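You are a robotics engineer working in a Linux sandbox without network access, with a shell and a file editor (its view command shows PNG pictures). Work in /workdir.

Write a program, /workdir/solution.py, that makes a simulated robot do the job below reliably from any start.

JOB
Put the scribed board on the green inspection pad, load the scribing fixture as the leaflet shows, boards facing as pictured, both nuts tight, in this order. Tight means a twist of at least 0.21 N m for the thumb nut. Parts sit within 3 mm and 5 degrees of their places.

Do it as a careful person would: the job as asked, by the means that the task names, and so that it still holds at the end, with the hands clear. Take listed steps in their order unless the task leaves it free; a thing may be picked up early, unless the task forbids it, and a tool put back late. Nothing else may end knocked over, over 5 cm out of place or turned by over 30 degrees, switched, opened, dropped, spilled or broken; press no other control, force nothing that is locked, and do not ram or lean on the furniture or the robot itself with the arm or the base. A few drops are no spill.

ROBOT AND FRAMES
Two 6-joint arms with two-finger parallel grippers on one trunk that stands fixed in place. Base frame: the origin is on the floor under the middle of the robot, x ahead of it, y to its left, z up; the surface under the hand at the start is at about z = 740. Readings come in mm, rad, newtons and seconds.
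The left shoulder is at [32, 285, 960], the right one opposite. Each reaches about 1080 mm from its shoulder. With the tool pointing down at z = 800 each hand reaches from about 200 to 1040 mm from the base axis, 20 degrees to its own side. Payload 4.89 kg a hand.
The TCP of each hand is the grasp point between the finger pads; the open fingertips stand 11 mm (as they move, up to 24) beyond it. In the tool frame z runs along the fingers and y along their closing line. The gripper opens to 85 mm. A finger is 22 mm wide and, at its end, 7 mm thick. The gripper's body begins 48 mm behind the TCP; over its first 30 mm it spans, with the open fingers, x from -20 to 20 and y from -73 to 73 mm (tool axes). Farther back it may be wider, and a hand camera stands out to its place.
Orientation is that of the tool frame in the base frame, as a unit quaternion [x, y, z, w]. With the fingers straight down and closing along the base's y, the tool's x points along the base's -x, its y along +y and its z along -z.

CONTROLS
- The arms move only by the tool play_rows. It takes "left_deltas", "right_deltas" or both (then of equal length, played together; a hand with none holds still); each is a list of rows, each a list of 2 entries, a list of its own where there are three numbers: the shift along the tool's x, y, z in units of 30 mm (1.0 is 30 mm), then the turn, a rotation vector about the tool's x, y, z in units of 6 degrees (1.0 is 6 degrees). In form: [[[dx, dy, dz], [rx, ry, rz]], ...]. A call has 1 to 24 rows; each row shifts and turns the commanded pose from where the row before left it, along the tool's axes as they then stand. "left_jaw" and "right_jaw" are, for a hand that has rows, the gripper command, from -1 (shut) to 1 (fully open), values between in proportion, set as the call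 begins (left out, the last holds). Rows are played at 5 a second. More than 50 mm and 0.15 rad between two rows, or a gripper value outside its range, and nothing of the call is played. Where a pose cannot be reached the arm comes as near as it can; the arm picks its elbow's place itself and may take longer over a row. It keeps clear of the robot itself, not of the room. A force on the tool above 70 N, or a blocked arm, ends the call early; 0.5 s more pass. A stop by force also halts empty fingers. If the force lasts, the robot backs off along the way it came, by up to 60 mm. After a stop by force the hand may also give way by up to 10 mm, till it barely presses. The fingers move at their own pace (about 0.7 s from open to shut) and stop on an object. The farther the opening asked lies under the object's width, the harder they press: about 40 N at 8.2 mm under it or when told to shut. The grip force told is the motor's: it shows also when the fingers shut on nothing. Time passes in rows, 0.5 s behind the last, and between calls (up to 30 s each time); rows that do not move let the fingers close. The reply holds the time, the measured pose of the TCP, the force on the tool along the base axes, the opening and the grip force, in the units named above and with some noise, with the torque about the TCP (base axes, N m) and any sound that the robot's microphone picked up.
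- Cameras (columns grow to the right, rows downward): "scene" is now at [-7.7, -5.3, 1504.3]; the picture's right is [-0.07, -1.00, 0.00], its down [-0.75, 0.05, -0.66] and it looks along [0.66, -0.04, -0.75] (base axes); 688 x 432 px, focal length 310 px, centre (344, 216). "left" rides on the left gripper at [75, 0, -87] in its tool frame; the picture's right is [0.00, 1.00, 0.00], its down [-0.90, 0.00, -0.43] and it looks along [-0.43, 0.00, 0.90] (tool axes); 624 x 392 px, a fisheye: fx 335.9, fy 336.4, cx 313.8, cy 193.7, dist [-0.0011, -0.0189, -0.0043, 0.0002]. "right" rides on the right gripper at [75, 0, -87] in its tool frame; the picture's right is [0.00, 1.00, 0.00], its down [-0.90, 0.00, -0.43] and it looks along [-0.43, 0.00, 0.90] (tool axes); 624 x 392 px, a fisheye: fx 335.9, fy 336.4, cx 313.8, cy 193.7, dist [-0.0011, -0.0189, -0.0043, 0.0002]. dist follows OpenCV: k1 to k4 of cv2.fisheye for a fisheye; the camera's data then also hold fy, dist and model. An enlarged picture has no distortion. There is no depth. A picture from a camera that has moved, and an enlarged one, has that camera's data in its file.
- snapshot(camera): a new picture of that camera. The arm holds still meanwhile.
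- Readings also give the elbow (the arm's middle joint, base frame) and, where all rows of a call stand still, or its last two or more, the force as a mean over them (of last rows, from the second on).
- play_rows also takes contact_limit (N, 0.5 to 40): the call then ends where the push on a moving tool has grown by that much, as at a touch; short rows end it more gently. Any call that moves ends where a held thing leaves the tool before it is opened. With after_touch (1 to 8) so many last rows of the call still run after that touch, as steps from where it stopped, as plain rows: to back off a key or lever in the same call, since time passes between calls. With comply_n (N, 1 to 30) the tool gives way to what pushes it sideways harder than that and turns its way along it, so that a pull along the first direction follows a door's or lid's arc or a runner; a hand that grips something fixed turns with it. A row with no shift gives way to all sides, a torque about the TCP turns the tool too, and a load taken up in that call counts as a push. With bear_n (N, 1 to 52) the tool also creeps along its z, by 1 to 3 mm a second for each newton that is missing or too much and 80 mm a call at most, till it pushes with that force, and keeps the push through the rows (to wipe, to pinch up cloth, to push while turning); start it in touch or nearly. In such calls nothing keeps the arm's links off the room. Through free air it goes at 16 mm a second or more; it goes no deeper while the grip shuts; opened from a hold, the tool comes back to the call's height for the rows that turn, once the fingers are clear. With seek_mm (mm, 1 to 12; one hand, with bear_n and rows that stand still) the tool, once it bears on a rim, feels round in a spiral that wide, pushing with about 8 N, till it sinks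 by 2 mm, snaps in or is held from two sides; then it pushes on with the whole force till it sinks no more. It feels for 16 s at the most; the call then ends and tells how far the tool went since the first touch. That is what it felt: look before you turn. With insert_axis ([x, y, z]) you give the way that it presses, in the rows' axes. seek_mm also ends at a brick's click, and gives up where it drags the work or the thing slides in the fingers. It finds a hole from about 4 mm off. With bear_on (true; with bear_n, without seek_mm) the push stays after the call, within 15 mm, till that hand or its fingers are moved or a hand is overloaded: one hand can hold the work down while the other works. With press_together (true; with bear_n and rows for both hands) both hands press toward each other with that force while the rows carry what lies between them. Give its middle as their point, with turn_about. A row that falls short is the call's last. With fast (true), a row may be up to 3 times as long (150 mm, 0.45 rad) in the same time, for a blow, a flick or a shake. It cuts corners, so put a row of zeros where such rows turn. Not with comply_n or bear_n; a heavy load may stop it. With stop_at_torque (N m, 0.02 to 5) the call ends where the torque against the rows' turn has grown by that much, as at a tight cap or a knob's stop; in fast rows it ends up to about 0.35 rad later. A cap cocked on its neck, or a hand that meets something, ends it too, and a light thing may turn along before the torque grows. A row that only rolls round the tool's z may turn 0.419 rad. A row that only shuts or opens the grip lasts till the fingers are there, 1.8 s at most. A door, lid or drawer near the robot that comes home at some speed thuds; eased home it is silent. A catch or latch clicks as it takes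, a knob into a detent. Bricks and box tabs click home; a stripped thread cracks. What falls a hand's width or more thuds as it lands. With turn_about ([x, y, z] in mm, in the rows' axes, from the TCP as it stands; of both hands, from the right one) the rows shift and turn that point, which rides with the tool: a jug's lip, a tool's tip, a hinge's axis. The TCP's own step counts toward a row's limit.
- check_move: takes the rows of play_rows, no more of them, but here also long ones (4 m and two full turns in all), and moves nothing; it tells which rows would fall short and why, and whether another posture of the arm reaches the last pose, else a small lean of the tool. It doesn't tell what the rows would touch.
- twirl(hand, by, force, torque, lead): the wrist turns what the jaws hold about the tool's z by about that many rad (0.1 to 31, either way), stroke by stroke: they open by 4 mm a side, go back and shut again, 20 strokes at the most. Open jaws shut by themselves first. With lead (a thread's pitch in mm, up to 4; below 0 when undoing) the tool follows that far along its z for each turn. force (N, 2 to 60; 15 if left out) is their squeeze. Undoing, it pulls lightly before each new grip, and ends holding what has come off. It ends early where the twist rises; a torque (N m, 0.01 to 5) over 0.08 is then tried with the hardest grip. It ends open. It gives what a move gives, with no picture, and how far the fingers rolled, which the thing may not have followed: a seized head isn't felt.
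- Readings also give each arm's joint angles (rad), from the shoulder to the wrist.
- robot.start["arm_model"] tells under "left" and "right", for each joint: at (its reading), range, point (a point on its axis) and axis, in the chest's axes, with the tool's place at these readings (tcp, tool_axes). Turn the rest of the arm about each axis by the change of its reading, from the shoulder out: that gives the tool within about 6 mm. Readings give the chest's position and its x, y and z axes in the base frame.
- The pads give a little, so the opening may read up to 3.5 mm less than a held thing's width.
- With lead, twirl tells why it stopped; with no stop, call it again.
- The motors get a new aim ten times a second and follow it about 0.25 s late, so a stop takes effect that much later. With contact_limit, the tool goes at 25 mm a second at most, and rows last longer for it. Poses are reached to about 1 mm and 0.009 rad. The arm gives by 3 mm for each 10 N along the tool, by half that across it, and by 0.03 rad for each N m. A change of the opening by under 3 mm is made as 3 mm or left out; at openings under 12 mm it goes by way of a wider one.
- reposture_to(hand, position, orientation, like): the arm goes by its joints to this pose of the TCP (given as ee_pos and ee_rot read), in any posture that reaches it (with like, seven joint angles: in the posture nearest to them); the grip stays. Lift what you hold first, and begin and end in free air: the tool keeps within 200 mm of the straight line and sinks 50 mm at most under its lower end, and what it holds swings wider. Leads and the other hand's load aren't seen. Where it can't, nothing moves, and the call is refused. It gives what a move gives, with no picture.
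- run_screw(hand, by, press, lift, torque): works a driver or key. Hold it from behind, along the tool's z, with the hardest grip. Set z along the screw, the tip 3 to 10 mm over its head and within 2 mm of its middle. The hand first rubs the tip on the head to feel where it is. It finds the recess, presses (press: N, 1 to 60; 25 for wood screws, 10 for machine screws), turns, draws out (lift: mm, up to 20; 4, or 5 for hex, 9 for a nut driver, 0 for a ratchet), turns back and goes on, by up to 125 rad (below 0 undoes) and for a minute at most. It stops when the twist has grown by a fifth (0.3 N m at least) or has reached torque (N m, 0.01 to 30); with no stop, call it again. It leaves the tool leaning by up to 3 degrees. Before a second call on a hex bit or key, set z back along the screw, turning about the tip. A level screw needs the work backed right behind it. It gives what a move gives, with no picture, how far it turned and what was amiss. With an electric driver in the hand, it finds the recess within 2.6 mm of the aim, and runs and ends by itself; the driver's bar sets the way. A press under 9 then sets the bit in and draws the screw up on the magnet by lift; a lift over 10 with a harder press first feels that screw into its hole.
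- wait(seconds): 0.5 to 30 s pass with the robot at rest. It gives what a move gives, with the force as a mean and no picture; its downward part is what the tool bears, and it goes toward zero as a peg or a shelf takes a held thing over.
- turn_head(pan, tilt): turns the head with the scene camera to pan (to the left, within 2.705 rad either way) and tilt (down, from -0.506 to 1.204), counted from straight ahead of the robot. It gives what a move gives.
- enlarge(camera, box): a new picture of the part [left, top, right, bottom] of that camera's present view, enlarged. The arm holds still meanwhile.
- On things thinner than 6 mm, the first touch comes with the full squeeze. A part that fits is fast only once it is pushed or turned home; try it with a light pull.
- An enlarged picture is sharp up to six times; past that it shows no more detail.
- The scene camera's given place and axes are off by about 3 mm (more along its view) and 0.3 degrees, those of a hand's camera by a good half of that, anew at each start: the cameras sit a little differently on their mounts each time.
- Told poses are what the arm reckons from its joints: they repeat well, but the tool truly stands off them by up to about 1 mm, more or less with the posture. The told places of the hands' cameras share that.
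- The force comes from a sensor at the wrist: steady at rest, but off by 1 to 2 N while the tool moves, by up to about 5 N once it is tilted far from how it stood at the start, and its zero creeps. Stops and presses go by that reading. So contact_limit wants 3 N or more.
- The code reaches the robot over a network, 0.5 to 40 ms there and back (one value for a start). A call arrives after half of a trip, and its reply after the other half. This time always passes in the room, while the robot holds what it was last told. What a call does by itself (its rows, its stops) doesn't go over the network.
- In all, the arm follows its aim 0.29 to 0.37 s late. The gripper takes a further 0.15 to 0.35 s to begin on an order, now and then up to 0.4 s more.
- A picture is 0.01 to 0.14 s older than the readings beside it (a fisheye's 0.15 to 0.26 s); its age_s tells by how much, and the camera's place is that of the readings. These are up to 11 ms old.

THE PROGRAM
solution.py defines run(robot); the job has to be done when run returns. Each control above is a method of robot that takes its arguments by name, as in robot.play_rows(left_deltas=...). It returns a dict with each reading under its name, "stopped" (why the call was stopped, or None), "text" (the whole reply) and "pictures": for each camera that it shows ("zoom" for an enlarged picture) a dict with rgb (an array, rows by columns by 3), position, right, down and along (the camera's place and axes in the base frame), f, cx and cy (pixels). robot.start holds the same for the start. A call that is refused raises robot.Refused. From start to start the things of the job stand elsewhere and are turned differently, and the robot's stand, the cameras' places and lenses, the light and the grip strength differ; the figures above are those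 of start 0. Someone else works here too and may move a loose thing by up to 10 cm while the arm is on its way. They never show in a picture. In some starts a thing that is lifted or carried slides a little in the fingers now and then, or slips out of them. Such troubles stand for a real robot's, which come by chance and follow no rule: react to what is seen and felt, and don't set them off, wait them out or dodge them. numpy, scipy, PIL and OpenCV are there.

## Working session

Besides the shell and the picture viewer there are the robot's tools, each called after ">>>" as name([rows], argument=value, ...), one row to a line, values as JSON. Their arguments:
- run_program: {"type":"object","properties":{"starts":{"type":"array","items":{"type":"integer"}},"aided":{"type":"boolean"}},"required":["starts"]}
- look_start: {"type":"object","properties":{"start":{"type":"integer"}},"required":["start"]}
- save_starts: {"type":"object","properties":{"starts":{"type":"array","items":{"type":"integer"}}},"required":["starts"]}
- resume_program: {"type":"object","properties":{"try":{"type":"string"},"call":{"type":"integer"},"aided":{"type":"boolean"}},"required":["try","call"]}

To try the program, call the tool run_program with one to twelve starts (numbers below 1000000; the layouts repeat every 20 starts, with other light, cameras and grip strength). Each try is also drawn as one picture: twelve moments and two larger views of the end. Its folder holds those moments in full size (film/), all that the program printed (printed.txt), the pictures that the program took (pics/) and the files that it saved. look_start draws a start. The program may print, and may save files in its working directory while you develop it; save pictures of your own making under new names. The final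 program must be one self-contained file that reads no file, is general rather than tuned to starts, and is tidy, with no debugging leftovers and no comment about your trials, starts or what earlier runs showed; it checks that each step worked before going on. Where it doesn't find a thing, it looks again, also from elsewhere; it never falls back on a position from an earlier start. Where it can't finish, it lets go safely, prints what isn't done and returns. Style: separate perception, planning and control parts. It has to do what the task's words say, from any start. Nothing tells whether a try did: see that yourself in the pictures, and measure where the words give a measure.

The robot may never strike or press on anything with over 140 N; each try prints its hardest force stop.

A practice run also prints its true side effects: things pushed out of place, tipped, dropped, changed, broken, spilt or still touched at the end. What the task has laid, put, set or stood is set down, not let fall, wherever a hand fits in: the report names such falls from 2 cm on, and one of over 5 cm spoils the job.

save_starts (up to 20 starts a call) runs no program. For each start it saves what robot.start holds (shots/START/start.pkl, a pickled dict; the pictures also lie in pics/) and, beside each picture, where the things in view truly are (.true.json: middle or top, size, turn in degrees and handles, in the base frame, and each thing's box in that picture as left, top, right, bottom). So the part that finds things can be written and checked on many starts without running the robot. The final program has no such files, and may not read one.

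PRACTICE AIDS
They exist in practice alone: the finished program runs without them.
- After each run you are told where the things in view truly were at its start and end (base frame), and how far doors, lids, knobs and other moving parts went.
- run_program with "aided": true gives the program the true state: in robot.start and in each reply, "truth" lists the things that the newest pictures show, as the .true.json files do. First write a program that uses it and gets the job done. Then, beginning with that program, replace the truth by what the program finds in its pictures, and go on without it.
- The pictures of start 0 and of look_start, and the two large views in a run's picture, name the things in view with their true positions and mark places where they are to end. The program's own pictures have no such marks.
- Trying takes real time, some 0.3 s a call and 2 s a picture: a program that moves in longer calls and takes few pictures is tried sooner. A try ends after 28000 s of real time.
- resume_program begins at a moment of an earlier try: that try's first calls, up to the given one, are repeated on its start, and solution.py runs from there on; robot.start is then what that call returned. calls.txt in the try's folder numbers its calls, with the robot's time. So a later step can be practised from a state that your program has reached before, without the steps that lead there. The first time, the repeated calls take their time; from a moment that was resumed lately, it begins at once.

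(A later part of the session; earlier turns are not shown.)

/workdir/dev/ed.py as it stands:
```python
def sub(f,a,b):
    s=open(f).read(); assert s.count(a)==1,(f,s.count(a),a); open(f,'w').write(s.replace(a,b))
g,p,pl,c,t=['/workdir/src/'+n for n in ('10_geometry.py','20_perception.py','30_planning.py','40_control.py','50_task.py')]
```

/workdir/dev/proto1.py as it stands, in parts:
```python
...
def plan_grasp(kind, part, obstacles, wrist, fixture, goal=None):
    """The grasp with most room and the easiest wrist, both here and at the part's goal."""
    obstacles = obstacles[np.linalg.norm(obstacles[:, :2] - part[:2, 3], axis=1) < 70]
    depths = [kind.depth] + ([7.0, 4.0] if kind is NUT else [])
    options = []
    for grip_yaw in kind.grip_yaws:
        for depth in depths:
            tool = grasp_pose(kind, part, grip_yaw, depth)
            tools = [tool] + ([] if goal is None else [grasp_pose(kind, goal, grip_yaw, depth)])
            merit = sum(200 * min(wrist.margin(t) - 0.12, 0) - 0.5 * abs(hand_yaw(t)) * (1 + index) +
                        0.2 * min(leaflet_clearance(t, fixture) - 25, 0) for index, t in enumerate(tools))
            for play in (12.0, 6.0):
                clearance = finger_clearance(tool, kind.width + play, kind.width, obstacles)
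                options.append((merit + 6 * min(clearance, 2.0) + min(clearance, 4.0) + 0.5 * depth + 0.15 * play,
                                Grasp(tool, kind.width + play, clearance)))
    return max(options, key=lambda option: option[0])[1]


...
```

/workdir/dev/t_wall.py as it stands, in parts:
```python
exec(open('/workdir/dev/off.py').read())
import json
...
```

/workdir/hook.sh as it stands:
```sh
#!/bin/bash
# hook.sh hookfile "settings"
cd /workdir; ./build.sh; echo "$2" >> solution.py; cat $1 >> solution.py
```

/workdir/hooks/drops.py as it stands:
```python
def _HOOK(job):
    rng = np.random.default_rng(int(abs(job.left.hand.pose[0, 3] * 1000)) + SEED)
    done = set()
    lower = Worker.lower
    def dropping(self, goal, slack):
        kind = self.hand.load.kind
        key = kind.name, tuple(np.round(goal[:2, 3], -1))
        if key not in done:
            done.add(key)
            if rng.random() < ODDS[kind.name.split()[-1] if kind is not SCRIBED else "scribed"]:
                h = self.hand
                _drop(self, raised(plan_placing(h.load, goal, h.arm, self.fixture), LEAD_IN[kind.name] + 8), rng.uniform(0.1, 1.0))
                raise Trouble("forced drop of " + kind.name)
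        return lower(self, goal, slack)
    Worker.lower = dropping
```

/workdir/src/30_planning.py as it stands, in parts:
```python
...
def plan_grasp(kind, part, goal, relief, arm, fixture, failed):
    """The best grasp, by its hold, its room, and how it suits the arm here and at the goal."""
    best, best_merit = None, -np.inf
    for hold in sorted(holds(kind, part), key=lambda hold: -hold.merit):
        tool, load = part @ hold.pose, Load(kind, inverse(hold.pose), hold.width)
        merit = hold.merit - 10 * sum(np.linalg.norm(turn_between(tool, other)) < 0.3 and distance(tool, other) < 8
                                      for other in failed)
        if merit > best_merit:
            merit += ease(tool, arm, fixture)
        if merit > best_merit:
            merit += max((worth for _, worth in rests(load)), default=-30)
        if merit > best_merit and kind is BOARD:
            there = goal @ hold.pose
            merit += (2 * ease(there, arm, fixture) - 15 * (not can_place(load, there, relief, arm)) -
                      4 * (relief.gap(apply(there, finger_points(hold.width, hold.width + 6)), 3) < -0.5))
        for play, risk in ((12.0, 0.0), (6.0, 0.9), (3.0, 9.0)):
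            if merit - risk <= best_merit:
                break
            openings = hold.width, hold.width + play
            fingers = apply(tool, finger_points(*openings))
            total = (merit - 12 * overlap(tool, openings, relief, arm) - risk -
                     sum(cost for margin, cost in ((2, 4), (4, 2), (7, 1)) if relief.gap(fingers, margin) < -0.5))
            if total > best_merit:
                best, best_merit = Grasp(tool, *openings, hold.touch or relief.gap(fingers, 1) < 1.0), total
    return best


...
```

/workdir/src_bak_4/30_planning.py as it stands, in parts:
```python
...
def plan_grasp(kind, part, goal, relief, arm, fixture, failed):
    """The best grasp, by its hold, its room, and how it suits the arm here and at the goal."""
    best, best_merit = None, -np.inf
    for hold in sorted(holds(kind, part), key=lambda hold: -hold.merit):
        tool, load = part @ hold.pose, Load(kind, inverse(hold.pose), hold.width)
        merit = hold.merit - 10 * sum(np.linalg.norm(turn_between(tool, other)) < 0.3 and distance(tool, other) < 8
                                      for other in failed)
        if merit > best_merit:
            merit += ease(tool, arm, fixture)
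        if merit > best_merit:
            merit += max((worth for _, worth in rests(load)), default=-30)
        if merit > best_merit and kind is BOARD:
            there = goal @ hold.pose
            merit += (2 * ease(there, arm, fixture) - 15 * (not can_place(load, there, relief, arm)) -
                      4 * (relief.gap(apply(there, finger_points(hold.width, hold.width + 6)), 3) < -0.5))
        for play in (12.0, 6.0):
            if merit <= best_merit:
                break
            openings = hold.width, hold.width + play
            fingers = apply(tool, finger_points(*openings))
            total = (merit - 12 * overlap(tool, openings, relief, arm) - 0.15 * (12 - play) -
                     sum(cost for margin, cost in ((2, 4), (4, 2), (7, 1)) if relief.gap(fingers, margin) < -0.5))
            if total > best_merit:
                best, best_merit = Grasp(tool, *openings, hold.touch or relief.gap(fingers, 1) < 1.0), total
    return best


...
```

```bash
cd /workdir && cat > /tmp/e3.py <<'E'
import sys,re; sys.path.insert(0,'/workdir/dev')
from ed import *
sub(pl,'''        for play, risk in ((12.0, 0.0), (6.0, 0.9), (3.0, 9.0)):
            if merit - risk <= best_merit:
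''','''        for play in (12.0, 6.0):
            if merit <= best_merit:
''')
sub(pl,'''- risk -''','''- 0.15 * (12 - play) -''')
E
python3 /tmp/e3.py && diff -r src src_bak_4 | head -120; cat > hooks/drops_boards.py <<'E'
_first = None
E
cat hooks/drops.py > hooks/drops_boards.py; echo "    job.steps = job.steps[:4]" >> hooks/drops_boards.py; ./hook.sh hooks/drops_boards.py "SEED=5; ODDS=dict(scribed=0.3,board=0.5,pin=0.6,mask=0.7,nut=0.6)"
```

```text
diff -r src/30_planning.py src_bak_4/30_planning.py
94,96c94,96
<     """Points on the pedestal that a board was seen on, and on the feed plate round it."""
<     return apply(pose((*board[:2, 3], TABLE_Z + FEED_HEIGHT), yaw_of(board)),
<                  np.vstack([slab_points(NEST_HALF, 0.0), slab_points((40, 36), BASE_TOP)]))
---
>     """Points on the pedestal that a board lay on, and on the feed plate round it."""
>     return apply(board, np.vstack([slab_points(NEST_HALF, -BOARD_THICKNESS),
>                                    slab_points((40, 36), BASE_TOP - BOARD_THICKNESS)]))
209c209
<     """Waypoints up, across and down; the crossing is drawn back to be in reach and clear of leaflet and walls."""
---
>     """Waypoints up, across and down; the crossing is drawn back from leaflet and walls as needed."""
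218c218
<             if all(leaflet_clearance(p, fixture, radius) >= 5 and arm.spare_reach(p) >= 8 for p in crossing):
---
>             if min(leaflet_clearance(p, fixture, radius) for p in crossing) >= 5:
diff -r src/40_control.py src_bak_4/40_control.py
59c59
<         return reply["stopped"] or ("out of reach" if "out of reach" in reply["text"] else None)
---
>         return reply["stopped"]
85,87c85
<         """How far the hand is off its aim; a turn counts as much as it moves the wrist."""
<         return max(np.linalg.norm(self.pose[:3, 3] - self.aim[:3, 3]),
<                    100 * np.linalg.norm(turn_between(self.pose, self.aim)))
---
>         return np.linalg.norm(self.pose[:3, 3] - self.aim[:3, 3])
96c94
<             raise Trouble(f"the {self.side} hand did not arrive: {stopped or 'it is off its aim'}")
---
>             raise Trouble(f"the {self.side} hand did not arrive: {stopped or 'out of reach'}")
diff -r src/50_task.py src_bak_4/50_task.py
5c5
< ATTEMPTS = 10
---
> ATTEMPTS = 8
76,77d75
<         self.stands += [frame for frame in found if kind is BOARD and on_stand(frame, self.fixture) and
<                         all(distance(frame, stand) > 45 for stand in self.stands)]
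171d168
<         Boards count from the fixture, so that none has to be carried over another.
183d179
<         near = self.fixture if kind is BOARD else pose(place)
185c181
<                                                  distance(fit.pose, near) - 300 * min(fit.support, SURE))):
---
>                                                  distance(fit.pose, pose(place)) - 300 * min(fit.support, SURE))):
203d198
<             self.bench.seen[BOARD.name].sort(key=lambda board: distance(board, self.fixture))
266a262,263
>         if kind is BOARD and on_stand(closer, self.fixture):
>             bench.stands.append(closer)
501c498
<         self.load(BOARD, [(*nest, BOARD_THICKNESS) for nest in sorted(NESTS, key=lambda nest: nest[1])])
---
>         self.load(BOARD, [(*nest, BOARD_THICKNESS) for nest in NESTS])
2184 solution.py
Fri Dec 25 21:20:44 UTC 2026
```

>>> run_program(starts=[0,1,2,4,6,10,15,18], aided=true)

```text
start 0: the program ran to its end; ended at 659 s after 472 calls; force stops 0; side effects: none; picture: runs/049_start0/film.png
truly, at the start (base frame, mm): scribed board middle [629.0, -20.0, 765.0], turned -90.0 degrees; green inspection pad top [515.0, -20.0, 742.0], turned 90.0 degrees; small copper board middle [677.0, 386.0, 759.0], turned -113.0 degrees; small copper board middle [650.0, 328.0, 759.0], turned 63.0 degrees; small copper board middle [623.0, 270.0, 759.0], turned -118.0 degrees; small copper board middle [611.0, 416.0, 759.0], turned 68.0 degrees; small copper board middle [585.0, 358.0, 759.0], turned -114.0 degrees; small copper board middle [558.0, 300.0, 759.0], turned 62.0 degrees; window mask middle [794.0, -439.0, 755.0], turned -45.0 degrees; locating pin middle [546.0, -193.0, 766.0], turned 66.0 degrees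; locating pin middle [528.0, -234.0, 766.0], turned 66.0 degrees; thumb nut middle [719.0, -244.0, 747.0], turned -32.0 degrees; thumb nut middle [540.0, -125.0, 747.0], turned 10.0 degrees; pin holder middle [517.0, -259.0, 748.0], turned -114.0 degrees; feed plate middle [617.0, 343.0, 749.0], turned -115.0 degrees; leaflet middle [879.0, -12.0, 873.0], turned -90.0 degrees
truly, at the end (base frame, mm): scribed board middle [515.0, -20.0, 743.0], turned -90.0 degrees; green inspection pad top [515.0, -20.0, 742.0], turned 90.0 degrees; small copper board middle [701.0, 44.0, 765.0], turned -90.0 degrees; small copper board middle [701.0, -20.0, 765.0], turned -90.0 degrees; small copper board middle [701.0, -84.0, 765.0], turned -90.0 degrees; small copper board middle [629.0, 44.0, 765.0], turned -90.0 degrees; small copper board middle [629.0, -20.0, 765.0], turned -90.0 degrees; small copper board middle [629.0, -84.0, 765.0], turned -90.0 degrees; window mask middle [794.0, -439.0, 755.0], turned -45.0 degrees; locating pin middle [546.0, -193.0, 766.0], turned 66.0 degrees; locating pin middle [528.0, -234.0, 766.0], turned 66.0 degrees; thumb nut middle [719.0, -244.0, 747.0], turned -32.0 degrees; thumb nut middle [540.0, -125.0, 747.0], turned 10.0 degrees; pin holder middle [517.0, -259.0, 748.0], turned -114.0 degrees; feed plate middle [617.0, 343.0, 749.0], turned -115.0 degrees
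#128 Trying again: forced drop of copper board
#160 Trying again: the copper board has to be gripped anew
#219 Trying again: forced drop of copper board
#253 Trying again: the left hand did not arrive: stopped in row 2 (left hand): the held thing left the tool; the commanded pose is now the measured one
#305 Trying again: forced drop of copper board
#417 Trying again: forced drop of copper board

start 1: the program ran to its end; ended at 751 s after 546 calls; force stops 0; side effects: none; picture: runs/049_start1/film.png
truly, at the start (base frame, mm): scribed board middle [679.0, 30.0, 765.0], turned -90.0 degrees; green inspection pad top [565.0, 30.0, 742.0], turned 90.0 degrees; small copper board middle [682.0, 364.0, 759.0], turned -91.0 degrees; small copper board middle [679.0, 300.0, 759.0], turned 85.0 degrees; small copper board middle [676.0, 236.0, 759.0], turned -96.0 degrees; small copper board middle [610.0, 368.0, 759.0], turned 90.0 degrees; small copper board middle [607.0, 304.0, 759.0], turned -92.0 degrees; small copper board middle [604.0, 240.0, 759.0], turned 84.0 degrees; window mask middle [792.0, -339.0, 755.0], turned 109.0 degrees; locating pin middle [447.0, -150.0, 766.0], turned 115.0 degrees; locating pin middle [466.0, -190.0, 766.0], turned 115.0 degrees; thumb nut middle [691.0, -157.0, 747.0], turned -71.0 degrees; thumb nut middle [751.0, -146.0, 747.0], turned -94.0 degrees; feed plate middle [643.0, 302.0, 749.0], turned -93.0 degrees; pin holder middle [478.0, -215.0, 748.0], turned -65.0 degrees
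truly, at the end (base frame, mm): scribed board middle [566.0, 29.0, 743.0], turned 89.0 degrees; green inspection pad top [565.0, 30.0, 742.0], turned 90.0 degrees; small copper board middle [751.0, 30.0, 765.0], turned -90.0 degrees; small copper board middle [679.0, -34.0, 765.0], turned -90.0 degrees; small copper board middle [751.0, 94.0, 765.0], turned -90.0 degrees; small copper board middle [679.0, 30.0, 765.0], turned -90.0 degrees; small copper board middle [649.0, 195.0, 747.0], turned 87.0 degrees; small copper board middle [751.0, -34.0, 765.0], turned -90.0 degrees; window mask middle [792.0, -339.0, 755.0], turned 109.0 degrees; locating pin middle [447.0, -150.0, 766.0], turned 115.0 degrees; locating pin middle [466.0, -190.0, 766.0], turned 115.0 degrees; thumb nut middle [691.0, -157.0, 747.0], turned -71.0 degrees; thumb nut middle [751.0, -146.0, 747.0], turned -94.0 degrees; pin holder middle [478.0, -215.0, 748.0], turned -65.0 degrees; feed plate middle [643.0, 302.0, 749.0], turned -93.0 degrees
#86 Trying again: forced drop of scribed board
#153 Trying again: forced drop of copper board
#173 Trying again: the copper board is not between the fingers
#251 Trying again: forced drop of copper board
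#304 Trying again: forced drop of copper board
#362 Trying again: forced drop of copper board
#545 Stopped: no copper board can be found. Not done: six boards in the nests.

start 2: the program ran to its end; ended at 525 s after 383 calls; force stops 0; side effects: none; picture: runs/049_start2/film.png
truly, at the start (base frame, mm): scribed board middle [679.0, 30.0, 765.0], turned -90.0 degrees; green inspection pad top [565.0, 30.0, 742.0], turned 90.0 degrees; small copper board middle [673.0, 342.0, 759.0], turned -119.0 degrees; small copper board middle [640.0, 287.0, 759.0], turned 57.0 degrees; small copper board middle [607.0, 232.0, 759.0], turned -124.0 degrees; small copper board middle [611.0, 379.0, 759.0], turned 62.0 degrees; small copper board middle [578.0, 324.0, 759.0], turned -120.0 degrees; small copper board middle [545.0, 269.0, 759.0], turned 56.0 degrees; window mask middle [865.0, -351.0, 755.0], turned 123.0 degrees; locating pin middle [607.0, -133.0, 766.0], turned 111.0 degrees; locating pin middle [623.0, -175.0, 766.0], turned 111.0 degrees; thumb nut middle [741.0, -78.0, 761.0], turned -73.0 degrees; thumb nut middle [638.0, -310.0, 747.0], turned 12.0 degrees; pin holder middle [633.0, -200.0, 748.0], turned -69.0 degrees; feed plate middle [609.0, 306.0, 749.0], turned -121.0 degrees; leaflet middle [924.0, 58.0, 873.0], turned -88.0 degrees
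truly, at the end (base frame, mm): scribed board middle [565.0, 29.0, 743.0], turned -90.0 degrees; green inspection pad top [565.0, 30.0, 742.0], turned 90.0 degrees; small copper board middle [679.0, 30.0, 765.0], turned -90.0 degrees; small copper board middle [679.0, -34.0, 765.0], turned -90.0 degrees; small copper board middle [751.0, -34.0, 765.0], turned -90.0 degrees; small copper board middle [751.0, 94.0, 765.0], turned -90.0 degrees; small copper board middle [679.0, 94.0, 765.0], turned -90.0 degrees; small copper board middle [751.0, 30.0, 765.0], turned -90.0 degrees; window mask middle [865.0, -351.0, 755.0], turned 123.0 degrees; locating pin middle [607.0, -133.0, 766.0], turned 111.0 degrees; locating pin middle [623.0, -175.0, 766.0], turned 111.0 degrees; thumb nut middle [514.0, -169.0, 747.0], turned -58.0 degrees; thumb nut middle [638.0, -310.0, 747.0], turned 12.0 degrees; feed plate middle [609.0, 306.0, 749.0], turned -121.0 degrees
#196 Trying again: forced drop of copper board
#280 Trying again: forced drop of copper board

start 4: the program ran to its end; ended at 1072 s after 744 calls; force stops 0; side effects: none; picture: runs/049_start4/film.png
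truly, at the start (base frame, mm): scribed board middle [729.0, -20.0, 765.0], turned -90.0 degrees; green inspection pad top [615.0, -20.0, 742.0], turned 90.0 degrees; small copper board middle [828.0, 320.0, 759.0], turned -88.0 degrees; small copper board middle [829.0, 256.0, 759.0], turned 88.0 degrees; small copper board middle [829.0, 192.0, 759.0], turned -93.0 degrees; small copper board middle [756.0, 319.0, 759.0], turned 93.0 degrees; small copper board middle [757.0, 255.0, 759.0], turned -89.0 degrees; small copper board middle [757.0, 191.0, 759.0], turned 87.0 degrees; window mask middle [902.0, -395.0, 755.0], turned 138.0 degrees; locating pin middle [602.0, -188.0, 766.0], turned 51.0 degrees; locating pin middle [574.0, -224.0, 766.0], turned 51.0 degrees; thumb nut middle [808.0, 10.0, 761.0], turned -78.0 degrees; thumb nut middle [660.0, -409.0, 747.0], turned -147.0 degrees; pin holder middle [557.0, -245.0, 748.0], turned -129.0 degrees; feed plate middle [793.0, 255.0, 749.0], turned -90.0 degrees; leaflet middle [986.0, 39.0, 873.0], turned -88.0 degrees
truly, at the end (base frame, mm): scribed board middle [615.0, -20.0, 743.0], turned 89.0 degrees; green inspection pad top [615.0, -20.0, 742.0], turned 90.0 degrees; small copper board middle [729.0, 44.0, 765.0], turned -90.0 degrees; small copper board middle [729.0, -20.0, 765.0], turned -90.0 degrees; small copper board middle [729.0, -84.0, 765.0], turned -90.0 degrees; small copper board middle [801.0, 44.0, 765.0], turned -90.0 degrees; small copper board middle [801.0, -20.0, 765.0], turned -90.0 degrees; small copper board middle [801.0, -84.0, 765.0], turned -90.0 degrees; window mask middle [902.0, -395.0, 755.0], turned 138.0 degrees; locating pin middle [602.0, -188.0, 766.0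], turned 51.0 degrees; locating pin middle [574.0, -224.0, 766.0], turned 51.0 degrees; thumb nut middle [724.0, -260.0, 747.0], turned -83.0 degrees; thumb nut middle [660.0, -409.0, 747.0], turned -147.0 degrees; pin holder middle [557.0, -245.0, 748.0], turned -129.0 degrees
#107 Trying again: forced drop of scribed board
#204 Trying again: forced drop of copper board
#288 Trying again: forced drop of copper board
#367 Trying again: forced drop of copper board
#457 Trying again: the copper board does not go into its place
#496 Trying again: the left hand did not arrive: out of reach
#530 Trying again: the left hand did not arrive: out of reach
#568 Trying again: the copper board does not rest in its place
#689 Trying again: forced drop of copper board

start 6: the program ran to its end; ended at 572 s after 419 calls; force stops 0; side effects: none; picture: runs/049_start6/film.png
truly, at the start (base frame, mm): scribed board middle [679.0, 30.0, 765.0], turned -90.0 degrees; green inspection pad top [565.0, 30.0, 742.0], turned 90.0 degrees; small copper board middle [648.0, 326.0, 759.0], turned -112.0 degrees; small copper board middle [622.0, 268.0, 759.0], turned 64.0 degrees; small copper board middle [596.0, 209.0, 759.0], turned -117.0 degrees; small copper board middle [582.0, 355.0, 759.0], turned 69.0 degrees; small copper board middle [556.0, 297.0, 759.0], turned -113.0 degrees; small copper board middle [530.0, 238.0, 759.0], turned 63.0 degrees; window mask middle [821.0, -336.0, 755.0], turned 59.0 degrees; locating pin middle [591.0, -163.0, 766.0], turned 94.0 degrees; locating pin middle [594.0, -208.0, 766.0], turned 94.0 degrees; thumb nut middle [533.0, -117.0, 747.0], turned -136.0 degrees; thumb nut middle [518.0, -229.0, 747.0],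 turned -21.0 degrees; pin holder middle [596.0, -235.0, 748.0], turned -86.0 degrees; feed plate middle [589.0, 282.0, 749.0], turned -114.0 degrees; leaflet middle [927.0, 53.0, 873.0], turned -87.0 degrees
truly, at the end (base frame, mm): scribed board middle [565.0, 29.0, 743.0], turned -90.0 degrees; green inspection pad top [565.0, 30.0, 742.0], turned 90.0 degrees; small copper board middle [751.0, 30.0, 765.0], turned -90.0 degrees; small copper board middle [679.0, -34.0, 765.0], turned -90.0 degrees; small copper board middle [751.0, -34.0, 765.0], turned -90.0 degrees; small copper board middle [679.0, 94.0, 765.0], turned -90.0 degrees; small copper board middle [751.0, 94.0, 765.0], turned -90.0 degrees; small copper board middle [679.0, 30.0, 765.0], turned -90.0 degrees; window mask middle [821.0, -336.0, 755.0], turned 59.0 degrees; locating pin middle [591.0, -163.0, 766.0], turned 94.0 degrees; locating pin middle [594.0, -208.0, 766.0], turned 94.0 degrees; thumb nut middle [533.0, -117.0, 747.0], turned -136.0 degrees; thumb nut middle [518.0, -229.0, 747.0], turned -21.0 degrees; feed plate middle [589.0, 282.0, 749.0], turned -114.0 degrees; pin holder middle [596.0, -235.0, 748.0], turned -86.0 degrees
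#116 Trying again: forced drop of copper board
#201 Trying again: forced drop of copper board
#277 Trying again: forced drop of copper board
#367 Trying again: forced drop of copper board

start 10: the program ran to its end; ended at 806 s after 559 calls; force stops 0; side effects: none; picture: runs/049_start10/film.png
truly, at the start (base frame, mm): scribed board middle [679.0, 30.0, 765.0], turned -90.0 degrees; green inspection pad top [565.0, 30.0, 742.0], turned 90.0 degrees; small copper board middle [722.0, 425.0, 759.0], turned -118.0 degrees; small copper board middle [690.0, 370.0, 759.0], turned 58.0 degrees; small copper board middle [658.0, 315.0, 759.0], turned -123.0 degrees; small copper board middle [660.0, 461.0, 759.0], turned 63.0 degrees; small copper board middle [628.0, 406.0, 759.0], turned -119.0 degrees; small copper board middle [595.0, 351.0, 759.0], turned 57.0 degrees; window mask middle [810.0, -341.0, 755.0], turned 51.0 degrees; locating pin middle [482.0, -154.0, 766.0], turned 93.0 degrees; locating pin middle [484.0, -198.0, 766.0], turned 93.0 degrees; thumb nut middle [554.0, -222.0, 747.0], turned 100.0 degrees; thumb nut middle [520.0, -154.0, 747.0], turned 130.0 degrees; feed plate middle [659.0, 388.0, 749.0], turned -120.0 degrees; pin holder middle [486.0, -225.0, 748.0], turned -87.0 degrees
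truly, at the end (base frame, mm): scribed board middle [566.0, 29.0, 743.0], turned -90.0 degrees; green inspection pad top [565.0, 30.0, 742.0], turned 90.0 degrees; small copper board middle [751.0, 94.0, 765.0], turned -90.0 degrees; small copper board middle [679.0, -34.0, 765.0], turned -90.0 degrees; small copper board middle [751.0, -34.0, 765.0], turned -90.0 degrees; small copper board middle [686.0, 207.0, 744.0], turned 76.0 degrees; small copper board middle [679.0, 30.0, 765.0], turned -90.0 degrees; small copper board middle [751.0, 30.0, 765.0], turned -90.0 degrees; window mask middle [810.0, -341.0, 755.0], turned 51.0 degrees; locating pin middle [482.0, -154.0, 766.0], turned 93.0 degrees; locating pin middle [484.0, -198.0, 766.0], turned 93.0 degrees; thumb nut middle [554.0, -222.0, 747.0], turned 100.0 degrees; thumb nut middle [520.0, -154.0, 747.0], turned 130.0 degrees; pin holder middle [486.0, -225.0, 748.0], turned -87.0 degrees; feed plate middle [659.0, 388.0, 749.0], turned -120.0 degrees
#117 Trying again: forced drop of copper board
#314 Trying again: forced drop of copper board
#338 Trying again: the copper board is not between the fingers
#359 Trying again: the copper board is not between the fingers
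#375 Trying again: the copper board is no longer where it was
#400 Trying again: the left hand did not arrive: stopped in row 5 (left hand): the held thing left the tool; the commanded pose is now the measured one
#558 Stopped: no copper board can be found. Not done: six boards in the nests.

start 15: the program ran to its end; ended at 552 s after 397 calls; force stops 0; side effects: none; picture: runs/049_start15/film.png
truly, at the start (base frame, mm): scribed board middle [629.0, -20.0, 765.0], turned -90.0 degrees; green inspection pad top [515.0, -20.0, 742.0], turned 90.0 degrees; small copper board middle [639.0, 375.0, 759.0], turned -85.0 degrees; small copper board middle [642.0, 311.0, 759.0], turned 91.0 degrees; small copper board middle [645.0, 248.0, 759.0], turned -90.0 degrees; small copper board middle [567.0, 372.0, 759.0], turned 96.0 degrees; small copper board middle [570.0, 308.0, 759.0], turned -86.0 degrees; small copper board middle [573.0, 244.0, 759.0], turned 90.0 degrees; window mask middle [761.0, -376.0, 755.0], turned -98.0 degrees; locating pin middle [562.0, -221.0, 766.0], turned 84.0 degrees; locating pin middle [558.0, -266.0, 766.0], turned 84.0 degrees; thumb nut middle [490.0, -242.0, 747.0], turned -59.0 degrees; thumb nut middle [585.0, -372.0, 747.0], turned -86.0 degrees; pin holder middle [555.0, -293.0, 748.0], turned -96.0 degrees; feed plate middle [606.0, 310.0, 749.0], turned -87.0 degrees
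truly, at the end (base frame, mm): scribed board middle [515.0, -21.0, 743.0], turned -90.0 degrees; green inspection pad top [515.0, -20.0, 742.0], turned 90.0 degrees; small copper board middle [701.0, 44.0, 765.0], turned -90.0 degrees; small copper board middle [629.0, -20.0, 765.0], turned -90.0 degrees; small copper board middle [701.0, -84.0, 765.0], turned -90.0 degrees; small copper board middle [629.0, 44.0, 765.0], turned -90.0 degrees; small copper board middle [701.0, -20.0, 765.0], turned -90.0 degrees; small copper board middle [629.0, -84.0, 765.0], turned -90.0 degrees; window mask middle [761.0, -376.0, 755.0], turned -98.0 degrees; locating pin middle [562.0, -221.0, 766.0], turned 84.0 degrees; locating pin middle [558.0, -266.0, 766.0], turned 84.0 degrees; thumb nut middle [490.0, -242.0, 747.0], turned -59.0 degrees; thumb nut middle [585.0, -372.0, 747.0], turned -86.0 degrees; pin holder middle [555.0, -293.0, 748.0], turned -96.0 degrees; feed plate middle [606.0, 310.0, 749.0], turned -87.0 degrees
#179 Trying again: forced drop of copper board
#263 Trying again: forced drop of copper board
#342 Trying again: forced drop of copper board

start 18: the program ran to its end; ended at 1040 s after 726 calls; force stops 0; side effects: none; picture: runs/049_start18/film.png
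truly, at the start (base frame, mm): scribed board middle [679.0, -20.0, 765.0], turned -90.0 degrees; green inspection pad top [565.0, -20.0, 742.0], turned 90.0 degrees; small copper board middle [768.0, 374.0, 759.0], turned -110.0 degrees; small copper board middle [744.0, 314.0, 759.0], turned 66.0 degrees; small copper board middle [720.0, 255.0, 759.0], turned -115.0 degrees; small copper board middle [701.0, 401.0, 759.0], turned 71.0 degrees; small copper board middle [677.0, 341.0, 759.0], turned -111.0 degrees; small copper board middle [654.0, 282.0, 759.0], turned 65.0 degrees; window mask middle [811.0, -389.0, 755.0], turned 170.0 degrees; locating pin middle [556.0, -197.0, 766.0], turned 63.0 degrees; locating pin middle [535.0, -237.0, 766.0], turned 63.0 degrees; thumb nut middle [766.0, -183.0, 747.0], turned -80.0 degrees; thumb nut middle [758.0, -238.0, 747.0], turned -1.0 degrees; pin holder middle [523.0, -261.0, 748.0], turned -117.0 degrees; feed plate middle [711.0, 328.0, 749.0], turned -112.0 degrees
truly, at the end (base frame, mm): scribed board middle [564.0, -20.0, 743.0], turned -90.0 degrees; green inspection pad top [565.0, -20.0, 742.0], turned 90.0 degrees; small copper board middle [751.0, 33.0, 768.0], turned -87.0 degrees; small copper board middle [751.0, -20.0, 765.0], turned -90.0 degrees; small copper board middle [751.0, -84.0, 765.0], turned -90.0 degrees; small copper board middle [751.0, 56.0, 769.0], turned -100.0 degrees; small copper board middle [679.0, -20.0, 765.0], turned -90.0 degrees; small copper board middle [679.0, -84.0, 765.0], turned -90.0 degrees; window mask middle [811.0, -389.0, 755.0], turned 170.0 degrees; locating pin middle [556.0, -197.0, 766.0], turned 63.0 degrees; locating pin middle [535.0,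 -237.0, 766.0], turned 63.0 degrees; thumb nut middle [766.0, -183.0, 747.0], turned -80.0 degrees; thumb nut middle [758.0, -238.0, 747.0], turned -1.0 degrees; pin holder middle [523.0, -261.0, 748.0], turned -117.0 degrees
#150 Trying again: forced drop of copper board
#294 Trying again: forced drop of copper board
#327 Trying again: the copper board has to be gripped anew
#356 Trying again: the left hand did not arrive: stopped in row 16 (left hand): the held thing left the tool; the commanded pose is now the measured one
#470 Trying again: the copper board does not go into its place
#519 Trying again: the copper board does not go into its place
#566 Trying again: the copper board does not go into its place
#620 Trying again: the copper board does not go into its place
#659 Trying again: the copper board has to be gripped anew
#705 Trying again: the left hand did not arrive: stopped in row 2 (left hand): the held thing left the tool; the commanded pose is now the measured one
#725 Trying again: the copper board is not between the fingers
#725 Stopped: the copper board is not between the fingers. Not done: six boards in the nests.
```

```bash
cd /workdir && F='checkpoint\|recognise nut\|recognise holder\|recognise mask\|measure board None\|MISS'; echo S1; sed -n '/#362 /,$p' runs/049_start1/log.txt | grep -v "$F" | cut -c1-300 | grep "recog\|grasp\|DROP\|PRINT" | head -16; echo S10; sed -n '/#314 /,$p' runs/049_start10/log.txt | grep -v "$F" | cut -c1-260 | head -34
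```

```text
S1
#362 489s DROPPED [663.24 103.42 785.22|0.2 -0.1 38.7]
#362 489s PRINT Trying again: forced drop of copper board
#374 504s recognise board [663. 104.] 120.0 ['[658.17 133.33 767.06|-1.6 -0.3 53.8] 1.00', '[752.16 28.55 762.40|-0.3 -0.4 -0.2] 0.79', '[556.93 28.07 740.46|-2.2 -0.4 -0.4] 0.42', '[647.95 195.36 748.85|-5.9 4.4 174.7] 0.35', '[753.48 -9.81 784.18|-3.9 -0.5 -90.6] 0.35', '[673.55 -8.34 789.02|-3.4 
#374 504s grasp copper board [658.17 133.33 767.06|0.0 0.0 53.8] -> [661.12 137.37 781.21|0.0 0.0 53.8] dz 14.15 [38.0, 44.0, 0.0] ov -0.0 cpu 0.11
#400 549s recognise board [475. 410.] 120.0 ['[474.60 409.36 741.20|-0.1 -0.1 90.0] 1.00'] cpu 0.32
#400 549s grasp copper board [474.60 409.36 741.20|0.0 0.0 90.0] -> [474.60 408.96 764.98|0.0 25.0 90.0] dz 23.78 [38.0, 50.0, 1.0] ov 0.2 cpu 0.53
#437 596s recognise board [635. 191.] 120.0 ['[753.12 92.41 762.41|-0.7 -0.5 -0.1] 0.67', '[647.83 195.10 748.55|-10.9 0.9 177.2] 0.39', '[635.25 178.03 747.13|31.3 10.8 83.6] 0.27'] cpu 6.12
#441 605s recognise board [755.  80.] 120.0 ['[751.45 93.45 763.35|0.0 -1.0 -0.2] 1.00', '[751.34 28.99 763.59|-0.9 -0.6 -0.3] 1.00', '[678.50 -35.34 763.70|-0.9 -0.0 -0.1] 1.00', '[751.46 -35.45 763.74|-0.8 -0.4 -0.1] 1.00', '[679.24 29.86 763.60|-1.3 -0.3 0.0] 1.00', '[649.68 192.43 749.80|35.4 0.
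#445 610s recognise board [755. 240.] 120.0 ['[649.16 194.93 750.06|7.0 1.1 -3.0] 0.37'] cpu 2.63
#449 616s recognise board [595.  80.] 120.0 ['[679.00 -35.75 764.26|-0.3 -0.3 -0.0] 1.00', '[679.65 29.35 764.15|-0.5 -0.2 0.1] 1.00', '[538.73 28.34 747.37|-0.0 34.2 -0.7] 0.46', '[573.25 27.84 742.42|1.0 -0.7 179.2] 0.43', '[648.43 195.50 746.93|-13.5 3.8 175.3] 0.35', '[639.28 176.83 740.48|5.9 -
#455 629s recognise board [573.  28.] 18 ['[565.93 28.65 742.97|0.0 -0.3 -0.6] 0.34'] cpu 3.6
#461 636s recognise board [538.  28.] 18 ['[557.42 28.77 743.35|-0.1 0.1 -0.6] 0.32'] cpu 3.77
#465 644s recognise board [915.  80.] 120.0 [] cpu 0.28
#469 647s recognise board [755. -80.] 120.0 ['[679.10 30.08 765.34|-0.3 0.3 0.1] 1.00', '[678.33 -34.52 765.70|-0.6 0.1 -0.1] 1.00', '[750.55 29.20 765.32|-0.2 0.3 -0.2] 1.00', '[750.59 -34.61 765.60|-0.4 0.3 -0.1] 1.00'] cpu 0.43
#473 655s recognise board [595. 240.] 120.0 ['[647.49 195.21 748.10|15.9 -0.9 -2.6] 0.51', '[661.79 211.73 750.88|-13.8 9.7 -97.5] 0.24'] cpu 4.69
#479 664s recognise board [648. 195.] 18 ['[647.00 195.61 749.84|-11.4 -0.0 177.2] 0.22'] cpu 3.91
S10
#314 437s DROPPED [677.43 130.97 801.96|0.4 -0.0 15.5]
#314 437s PRINT Trying again: forced drop of copper board
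#326 449s recognise board [678. 131.] 120.0 ['[751.05 93.95 766.65|0.1 0.1 0.0] 1.00', '[679.84 29.89 766.62|0.1 0.1 0.1] 1.00', '[751.90 30.21 766.60|-0.0 0.2 0.3] 1.00', '[666.03 189.26 742.10|-0.1 0.1 0.2] 0.98', '[574.58 29.03 744.42|0.3 -0.2 -179.6] 0.44'
#326 449s grasp copper board [666.03 189.26 742.10|0.0 0.0 0.2] -> [666.02 191.81 763.61|0.0 25.0 90.2] dz 21.51 [54.0, 66.0, 1.0] ov 0.11 cpu 0.8
#330 459s measure board [666.16 190.10 742.19|-0.0 -0.1 0.2] rel [0.13 0.84 0.09|-0.0 -0.1 0.1] [1.0] tool [13.33 -0.00 -31.77|25.5 0.1 -89.7] open 66.0
#335 465s feel False [-0.05 -0.05  0.3 ] [ 0.8 -0.6  0.6]
#336 467s feel True [0.25 0.05 4.5 ] [ 0.2 -1.3  0.5]
#337 469s STOP stopped in row 1 (left hand): the held thing left the tool; the commanded pose is now the measured one [666.3, 192.9, 765.9] [440.5, -432.0, 1098.2]
#338 470s PRINT Trying again: the copper board is not between the fingers
#350 485s recognise board [666. 189.] 120.0 ['[670.50 189.09 743.35|-0.1 0.4 0.4] 1.00', '[749.94 94.85 768.11|0.5 0.9 -0.1] 0.89'] cpu 2.21
#350 485s grasp copper board [670.50 189.09 741.60|0.0 0.0 0.4] -> [670.47 194.54 763.11|-0.0 25.0 -89.6] dz 21.51 [54.0, 66.0, 1.0] ov -0.0 cpu 0.86
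#354 495s measure board [670.96 189.27 742.23|-0.2 -0.2 0.4] rel [0.46 0.17 0.63|-0.2 -0.2 0.0] [1.0] tool [19.46 0.52 -28.39|-25.4 -0.2 89.8] open 66.3
#356 498s feel False [0.37 0.18 0.66] [ 0.5 -0.9  0.3]
#357 499s feel True [0.47 0.08 6.06] [-0.7 -0.4  0.7]
#359 501s PRINT Trying again: the copper board is not between the fingers
#371 516s recognise board [671. 189.] 120.0 ['[671.23 189.14 741.01|-0.1 -0.4 0.4] 1.00', '[751.96 93.74 765.44|-0.3 0.2 0.0] 0.94'] cpu 0.4
#371 516s grasp copper board [671.23 189.14 741.01|0.0 0.0 0.4] -> [671.20 194.59 762.53|-0.0 -25.0 90.4] dz 21.51 [54.0, 66.0, 1.0] ov 0.39 cpu 1.02
#375 524s PRINT Trying again: the copper board is no longer where it was
#387 539s recognise board [671. 189.] 120.0 ['[671.11 189.14 742.04|0.2 -0.2 0.4] 1.00', '[752.00 93.92 765.90|-0.1 0.1 0.1] 0.96'] cpu 0.34
#387 539s grasp copper board [671.11 189.14 742.04|0.0 0.0 0.4] -> [671.04 199.62 762.67|0.0 45.0 90.4] dz 20.63 [54.0, 66.0, 1.0] ov -0.0 cpu 0.95
#391 547s measure board [670.38 189.73 742.23|0.2 -0.3 0.4] rel [-0.73 0.59 0.19|0.2 -0.3 0.0] [1.0] tool [17.45 1.68 -31.04|45.3 -0.1 -90.2] open 66.3
#394 551s feel False [-0.51  0.1   0.34] [ 0.5 -1.5 -0.4]
#395 553s feel True [-0.01  0.8   2.74] [ 0.2 -1.2 -0.4]
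#399 558s measure board [669.82 188.49 757.45|1.2 -0.2 0.2] rel [-0.20 0.20 -1.21|1.3 -0.1 -0.3] [0.98] tool [6.96 -0.13 -24.37|46.2 0.2 -90.0] open 53.7
#400 559s STOP stopped in row 5 (left hand): the held thing left the tool; the commanded pose is now the measured one [674.5, 149.3, 819.3] [440.5, -432.1, 1098.3]
#400 559s PRINT Trying again: the left hand did not arrive: stopped in row 5 (left hand): the held thing left the tool; the commanded pose is now the measured one
#412 574s recognise board [675. 137.] 120.0 ['[752.34 93.95 765.55|-0.2 0.2 0.0] 1.00', '[680.52 29.61 765.85|-0.4 -0.1 0.1] 1.00', '[752.87 29.91 765.81|-0.6 0.2 0.3] 1.00', '[558.73 28.69 743.69|-0.9 -0.3 0.7] 0.43', '[685.24 207.18 744.97|-7.5 5.5 167.1] 0.
#418 584s recognise board [559.  29.] 18 ['[558.37 29.61 744.57|-0.2 0.1 0.6] 0.28'] cpu 4.21
#424 592s survey [715.30 29.22 764.15|-0.1 -0.1 -0.0] {'board0': [787.0, -42.0], 'board1': [787.0, 23.0], 'board2': [786.0, 88.0], 'board3': [674.0, 196.0]}
#428 598s recognise board [787.  23.] 120.0 ['[751.74 94.26 765.04|0.4 0.1 0.1] 1.00', '[679.88 -34.41 766.08|-0.7 0.0 -0.0] 1.00', '[752.20 -34.12 766.43|-0.6 -0.2 -0.0] 1.00', '[752.40 30.08 765.79|-0.4 -0.0 0.4] 1.00', '[680.04 29.74 765.64|-0.4 0.0 0.1] 1.
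#432 602s recognise board [786.  88.] 120.0 ['[679.91 29.24 765.47|-0.7 -0.1 0.2] 1.00', '[751.50 93.56 765.04|-0.4 -0.1 0.0] 1.00', '[752.19 29.58 765.61|-0.7 0.2 0.3] 1.00', '[751.89 -34.13 766.70|-0.0 -0.7 0.3] 1.00', '[679.76 -34.68 766.09|-0.3 0.3 -0.2] 1
#436 610s recognise board [787. -42.] 120.0 ['[752.15 -33.95 765.66|-0.0 -0.4 -0.0] 1.00', '[679.92 29.97 765.37|0.2 0.1 0.2] 1.00', '[679.72 -34.21 765.47|-0.0 0.1 0.0] 1.00', '[752.28 30.33 765.48|0.2 -0.1 0.4] 1.00', '[767.52 72.50 771.75|-6.6 13.4 -86.5] 0
#440 617s recognise board [674. 196.] 120.0 ['[751.89 93.85 765.49|-0.2 0.1 0.0] 1.00', '[685.42 206.92 746.11|4.7 -9.2 -13.1] 0.43', '[690.58 186.84 745.23|-3.0 -8.5 78.7] 0.25', '[698.97 222.94 743.57|21.3 -46.0 -116.8] 0.22'] cpu 7.03
#446 628s recognise board [686. 207.] 18 ['[684.47 207.11 747.96|-11.3 7.2 167.3] 0.28', '[703.67 212.75 760.47|-50.8 0.0 -115.5] 0.11'] cpu 7.45
```

```bash
cd /workdir && F='checkpoint\|recognise nut\|recognise holder\|recognise mask\|MISS'; sed -n '/#294 /,/#475 /p' runs/049_start18/log.txt | grep -v "$F" | cut -c1-250 | head -70
```

```text
#294 421s DROPPED [757.91 179.41 800.91|-0.2 0.0 -8.4]
#294 421s PRINT Trying again: forced drop of copper board
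#300 428s measure board None rel None [0.0, 0.0] tool None open 52.8
#306 434s recognise board [758. 180.] 120.0 ['[761.04 223.80 748.42|1.7 11.2 -11.8] 1.00'] cpu 0.28
#312 438s recognise board [761. 224.] 18 ['[761.70 223.88 746.11|1.9 10.7 -11.9] 1.00'] cpu 0.26
#312 438s grasp copper board [761.70 223.88 746.11|1.9 10.7 -11.9] -> [766.51 222.19 765.77|1.9 -14.3 -12.3] dz 19.66 [38.0, 44.0, 1.0] ov -0.0 cpu 0.35
#316 445s measure board [761.19 224.04 747.01|2.0 10.9 -11.8] rel [-0.69 0.08 0.79|0.1 0.2 0.0] [1.0] tool [-16.25 -0.70 -39.70|-0.1 25.2 -0.1] open 43.9
#320 450s feel False [0.06 0.23 0.15] [-0.8  0.4 -0.6]
#321 453s feel True [0.21 0.07 1.95] [-0.3  0.3  0. ]
#325 458s measure board [760.91 224.57 764.36|2.0 10.9 -11.8] rel [-0.32 0.28 0.38|-0.1 0.0 -0.1] [1.0] tool [-9.65 0.44 -15.99|-0.2 25.2 -0.2] open 38.0
#327 462s measure board [750.88 44.11 780.54|-0.1 -0.2 -0.2] rel [-0.02 0.01 -0.38|0.1 -0.1 0.1] [1.0] tool [-9.84 0.45 -16.32|-0.1 25.1 -0.2] open 38.0
#327 462s PRINT Trying again: the copper board has to be gripped anew
#332 472s feel True [-0.7   0.08 16.54] [-0.4  0.8 -1.6]
#337 478s measure board None rel None [0.0, 0.0] tool None open 49.1
#343 485s recognise board [554. 160.] 120.0 ['[554.04 160.14 740.58|0.1 -0.2 -0.3] 1.00'] cpu 0.36
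#343 485s grasp copper board [554.04 160.14 741.60|0.0 0.0 -0.3] -> [553.64 160.14 765.38|-0.0 25.0 -0.3] dz 23.78 [38.0, 50.0, 1.0] ov -0.0 cpu 0.57
#347 491s measure board [554.47 159.84 741.48|-0.0 -0.1 -0.2] rel [0.44 -0.30 -0.12|-0.0 -0.1 0.1] [1.0] tool [16.71 -1.12 -33.48|-0.4 -25.3 -0.0] open 50.1
#350 495s feel False [ 0.62 -0.04 -0.16] [0.1 0.9 2.1]
#351 497s feel True [ 0.72 -0.24  2.24] [0.  0.8 2.6]
#355 501s measure board [553.67 159.68 757.99|-0.1 -0.0 -0.3] rel [-0.21 -0.15 0.31|-0.1 -0.0 -0.0] [1.0] tool [9.12 0.16 -21.58|-0.1 -25.0 0.0] open 37.6
#356 505s STOP stopped in row 16 (left hand): the held thing left the tool; the commanded pose is now the measured one [751.8, 43.2, 803.8] [440.4, -430.7, 1098.9]
#356 505s PRINT Trying again: the left hand did not arrive: stopped in row 16 (left hand): the held thing left the tool; the commanded pose is now the measured one
#362 512s measure board None rel None [0.06, 0.3] tool None open 48.8
#368 518s recognise board [751.  43.] 120.0 ['[750.33 -20.19 763.66|-0.6 -0.4 -0.0] 1.00', '[678.34 -19.73 763.95|-0.9 -0.1 -0.1] 1.00', '[751.26 35.95 766.37|-7.1 -0.3 1.2] 1.00', '[677.91 -72.32 764.03|-1.2 -1.5 0.4] 0.60', '[750.44 -72.10 763.34|-
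#374 527s recognise board [751.  36.] 18 ['[750.73 36.17 767.96|-7.5 0.1 1.1] 0.67'] cpu 3.69
#380 535s recognise board [678. -72.] 18 ['[677.87 -84.18 765.17|-0.2 -0.2 0.0] 0.87'] cpu 3.46
#386 543s recognise board [750. -72.] 18 ['[751.01 -83.50 764.32|0.2 -1.1 -0.2] 0.77'] cpu 3.75
#390 551s recognise board [701. 401.] 120.0 ['[700.84 400.71 759.08|-0.1 -0.0 160.9] 1.00'] cpu 0.31
#390 551s grasp copper board [700.84 400.71 759.08|0.0 0.0 160.9] -> [700.84 400.71 773.23|0.0 0.0 160.9] dz 14.15 [38.0, 50.0, 0.0] ov -0.0 cpu 0.14
#394 560s measure board [701.15 400.26 759.26|-0.0 -0.2 160.9] rel [-0.44 0.32 0.18|-0.0 -0.2 0.0] [1.0] tool [-0.41 0.96 -33.74|-0.3 0.1 0.4] open 50.1
#399 567s feel False [0.45 0.14 0.18] [-0.2 -0.3  0.4]
#403 572s measure board [701.04 400.03 777.24|-0.6 -0.1 161.0] rel [-0.51 -0.04 0.27|-0.6 -0.1 0.0] [1.0] tool [-0.08 0.20 -14.06|-0.3 -0.2 -0.0] open 38.0
#406 579s measure board [751.55 44.34 780.59|-0.0 -0.1 -0.0] rel [0.28 0.35 0.25|-0.0 -0.1 -0.0] [1.0] tool [0.21 0.56 -13.81|-0.4 -0.3 -0.0] open 38.0
#415 589s feel True [ 0.99 -1.98 13.75] [-2.4 -0.6  4.6]
#417 590s measure board [751.30 41.45 777.71|-0.9 -0.1 -0.6] rel [-0.45 -0.39 0.02|-0.0 0.0 -0.1] [1.0] tool [-0.24 0.16 -13.79|-0.4 -0.3 -0.1] open 38.0
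#419 593s press (6,) {'comply_n': 2} [751.70 41.50 791.40|-0.7 0.1 -0.5] [-0.9 -1.3  6.1]
#420 593s measure board [751.65 41.61 777.36|-1.1 -0.2 -0.6] rel [0.22 0.11 -0.24|0.0 -0.0 0.0] [1.0] tool [-0.03 0.27 -14.04|-0.4 -0.3 -0.1] open 38.0
#422 597s press (6,) {'comply_n': 2} [751.90 41.50 791.40|-0.7 0.1 -0.5] [-1.1 -1.2  6.3]
#423 597s measure board [751.85 41.61 777.35|-1.0 -0.2 -0.6] rel [0.01 0.00 -0.01|0.0 0.0 -0.0] [1.0] tool [-0.02 0.28 -14.04|-0.4 -0.3 -0.1] open 38.0
#425 615s press (6,) {'seek_mm': 4} [751.10 38.60 791.20|-0.6 0.1 1.1] [ 2.  -0.8  4.2]
#426 615s measure board [750.95 38.88 776.83|-0.9 -0.2 1.1] rel [-0.10 0.15 -0.32|0.0 -0.1 0.0] [1.0] tool [-0.12 0.43 -14.36|-0.3 -0.4 -0.1] open 38.0
#428 616s measure board [749.26 44.84 779.04|0.1 0.3 -0.0] rel [-0.09 0.29 0.40|0.0 0.1 -0.0] [1.0] tool [-0.20 0.73 -13.97|-0.3 -0.2 -0.1] open 38.0
#437 626s feel True [ 1.7  -2.61 13.39] [-2.3 -0.4  4.7]
#439 627s measure board [752.39 40.84 777.39|-0.8 -0.4 -0.0] rel [0.06 -0.27 -0.04|-0.0 -0.1 -0.0] [1.0] tool [-0.14 0.45 -14.01|-0.3 -0.3 -0.1] open 38.0
#441 631s press (6,) {'comply_n': 2} [752.70 40.60 791.30|-0.6 -0.2 0.1] [-0.7 -1.3  5.3]
#442 631s measure board [752.72 40.96 777.29|-0.9 -0.6 -0.0] rel [0.10 0.05 -0.00|-0.0 -0.0 0.0] [1.0] tool [-0.04 0.50 -14.01|-0.4 -0.3 -0.1] open 38.0
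#444 634s press (6,) {'comply_n': 2} [752.90 40.20 791.20|-0.5 -0.2 0.1] [-0.8 -0.2  5.7]
#445 634s measure board [752.90 40.59 777.30|-0.9 -0.5 0.0] rel [-0.02 -0.00 0.11|-0.1 0.0 0.0] [1.0] tool [-0.06 0.50 -13.90|-0.4 -0.3 -0.1] open 38.0
#447 652s press (6,) {'seek_mm': 4} [753.20 37.50 790.70|-0.3 -0.2 1.1] [ 1.9 -0.9  5. ]
#448 652s measure board [753.23 37.73 776.70|-0.7 -0.5 1.1] rel [0.03 -0.19 -0.10|0.1 0.0 0.0] [1.0] tool [-0.02 0.31 -14.00|-0.3 -0.3 -0.1] open 38.0
#450 653s measure board [749.25 44.64 778.61|-0.1 0.1 -0.1] rel [-0.14 -0.13 0.11|-0.0 0.0 0.0] [1.0] tool [-0.16 0.18 -13.89|-0.4 -0.2 -0.1] open 38.0
#459 664s feel True [ 2.34 -2.54 13.47] [-2.7 -0.9  5. ]
#461 665s measure board [753.12 41.43 777.57|-0.7 -0.3 -0.3] rel [0.08 0.20 0.16|-0.1 -0.1 -0.1] [1.0] tool [-0.09 0.39 -13.73|-0.4 -0.3 -0.1] open 38.0
#463 668s press (6,) {'comply_n': 2} [753.40 41.20 791.20|-0.3 -0.1 -0.2] [-1.1 -1.6  5.7]
#464 668s measure board [753.38 41.44 777.38|-0.8 -0.4 -0.3] rel [0.03 -0.06 -0.09|0.0 0.0 0.0] [1.0] tool [-0.05 0.32 -13.81|-0.4 -0.3 -0.1] open 38.0
#466 671s press (6,) {'comply_n': 2} [753.50 41.20 791.20|-0.3 -0.1 -0.2] [-0.4 -1.6  5.4]
#467 671s measure board [753.51 41.46 777.41|-0.8 -0.4 -0.3] rel [0.03 0.02 0.02|-0.0 -0.0 0.0] [1.0] tool [-0.02 0.34 -13.79|-0.4 -0.3 -0.1] open 38.0
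#469 689s press (6,) {'seek_mm': 4} [752.20 37.20 790.60|-0.3 -0.1 0.9] [ 1.9 -0.5  4.7]
#470 689s measure board [752.30 37.48 776.57|-0.7 -0.5 0.8] rel [0.10 0.02 -0.24|0.0 -0.1 -0.0] [1.0] tool [0.08 0.36 -14.03|-0.4 -0.4 -0.1] open 38.0
#470 689s PRINT Trying again: the copper board does not go into its place
#475 699s feel True [-0.14 -0.2  19.18] [0.  0.2 1.2]
```

```bash
cd /workdir && python3 - <<'E'
import cv2,numpy as np,glob
fs=['runs/049_start1/d479_r0_board.jpg','runs/049_start10/d446_r0_board.jpg','runs/049_start18/d374_r0_board.jpg','runs/049_start18/d374_r1_board.jpg','runs/049_start18/d374_r2_board.jpg','runs/049_start1/d374_r0_board.jpg']
ims=[cv2.resize(cv2.imread(f),(480,480)) for f in fs]
cv2.imwrite('out/m1.png',np.vstack([np.hstack(ims[:3]),np.hstack(ims[3:])]))
E
```

```text
(no output)
```

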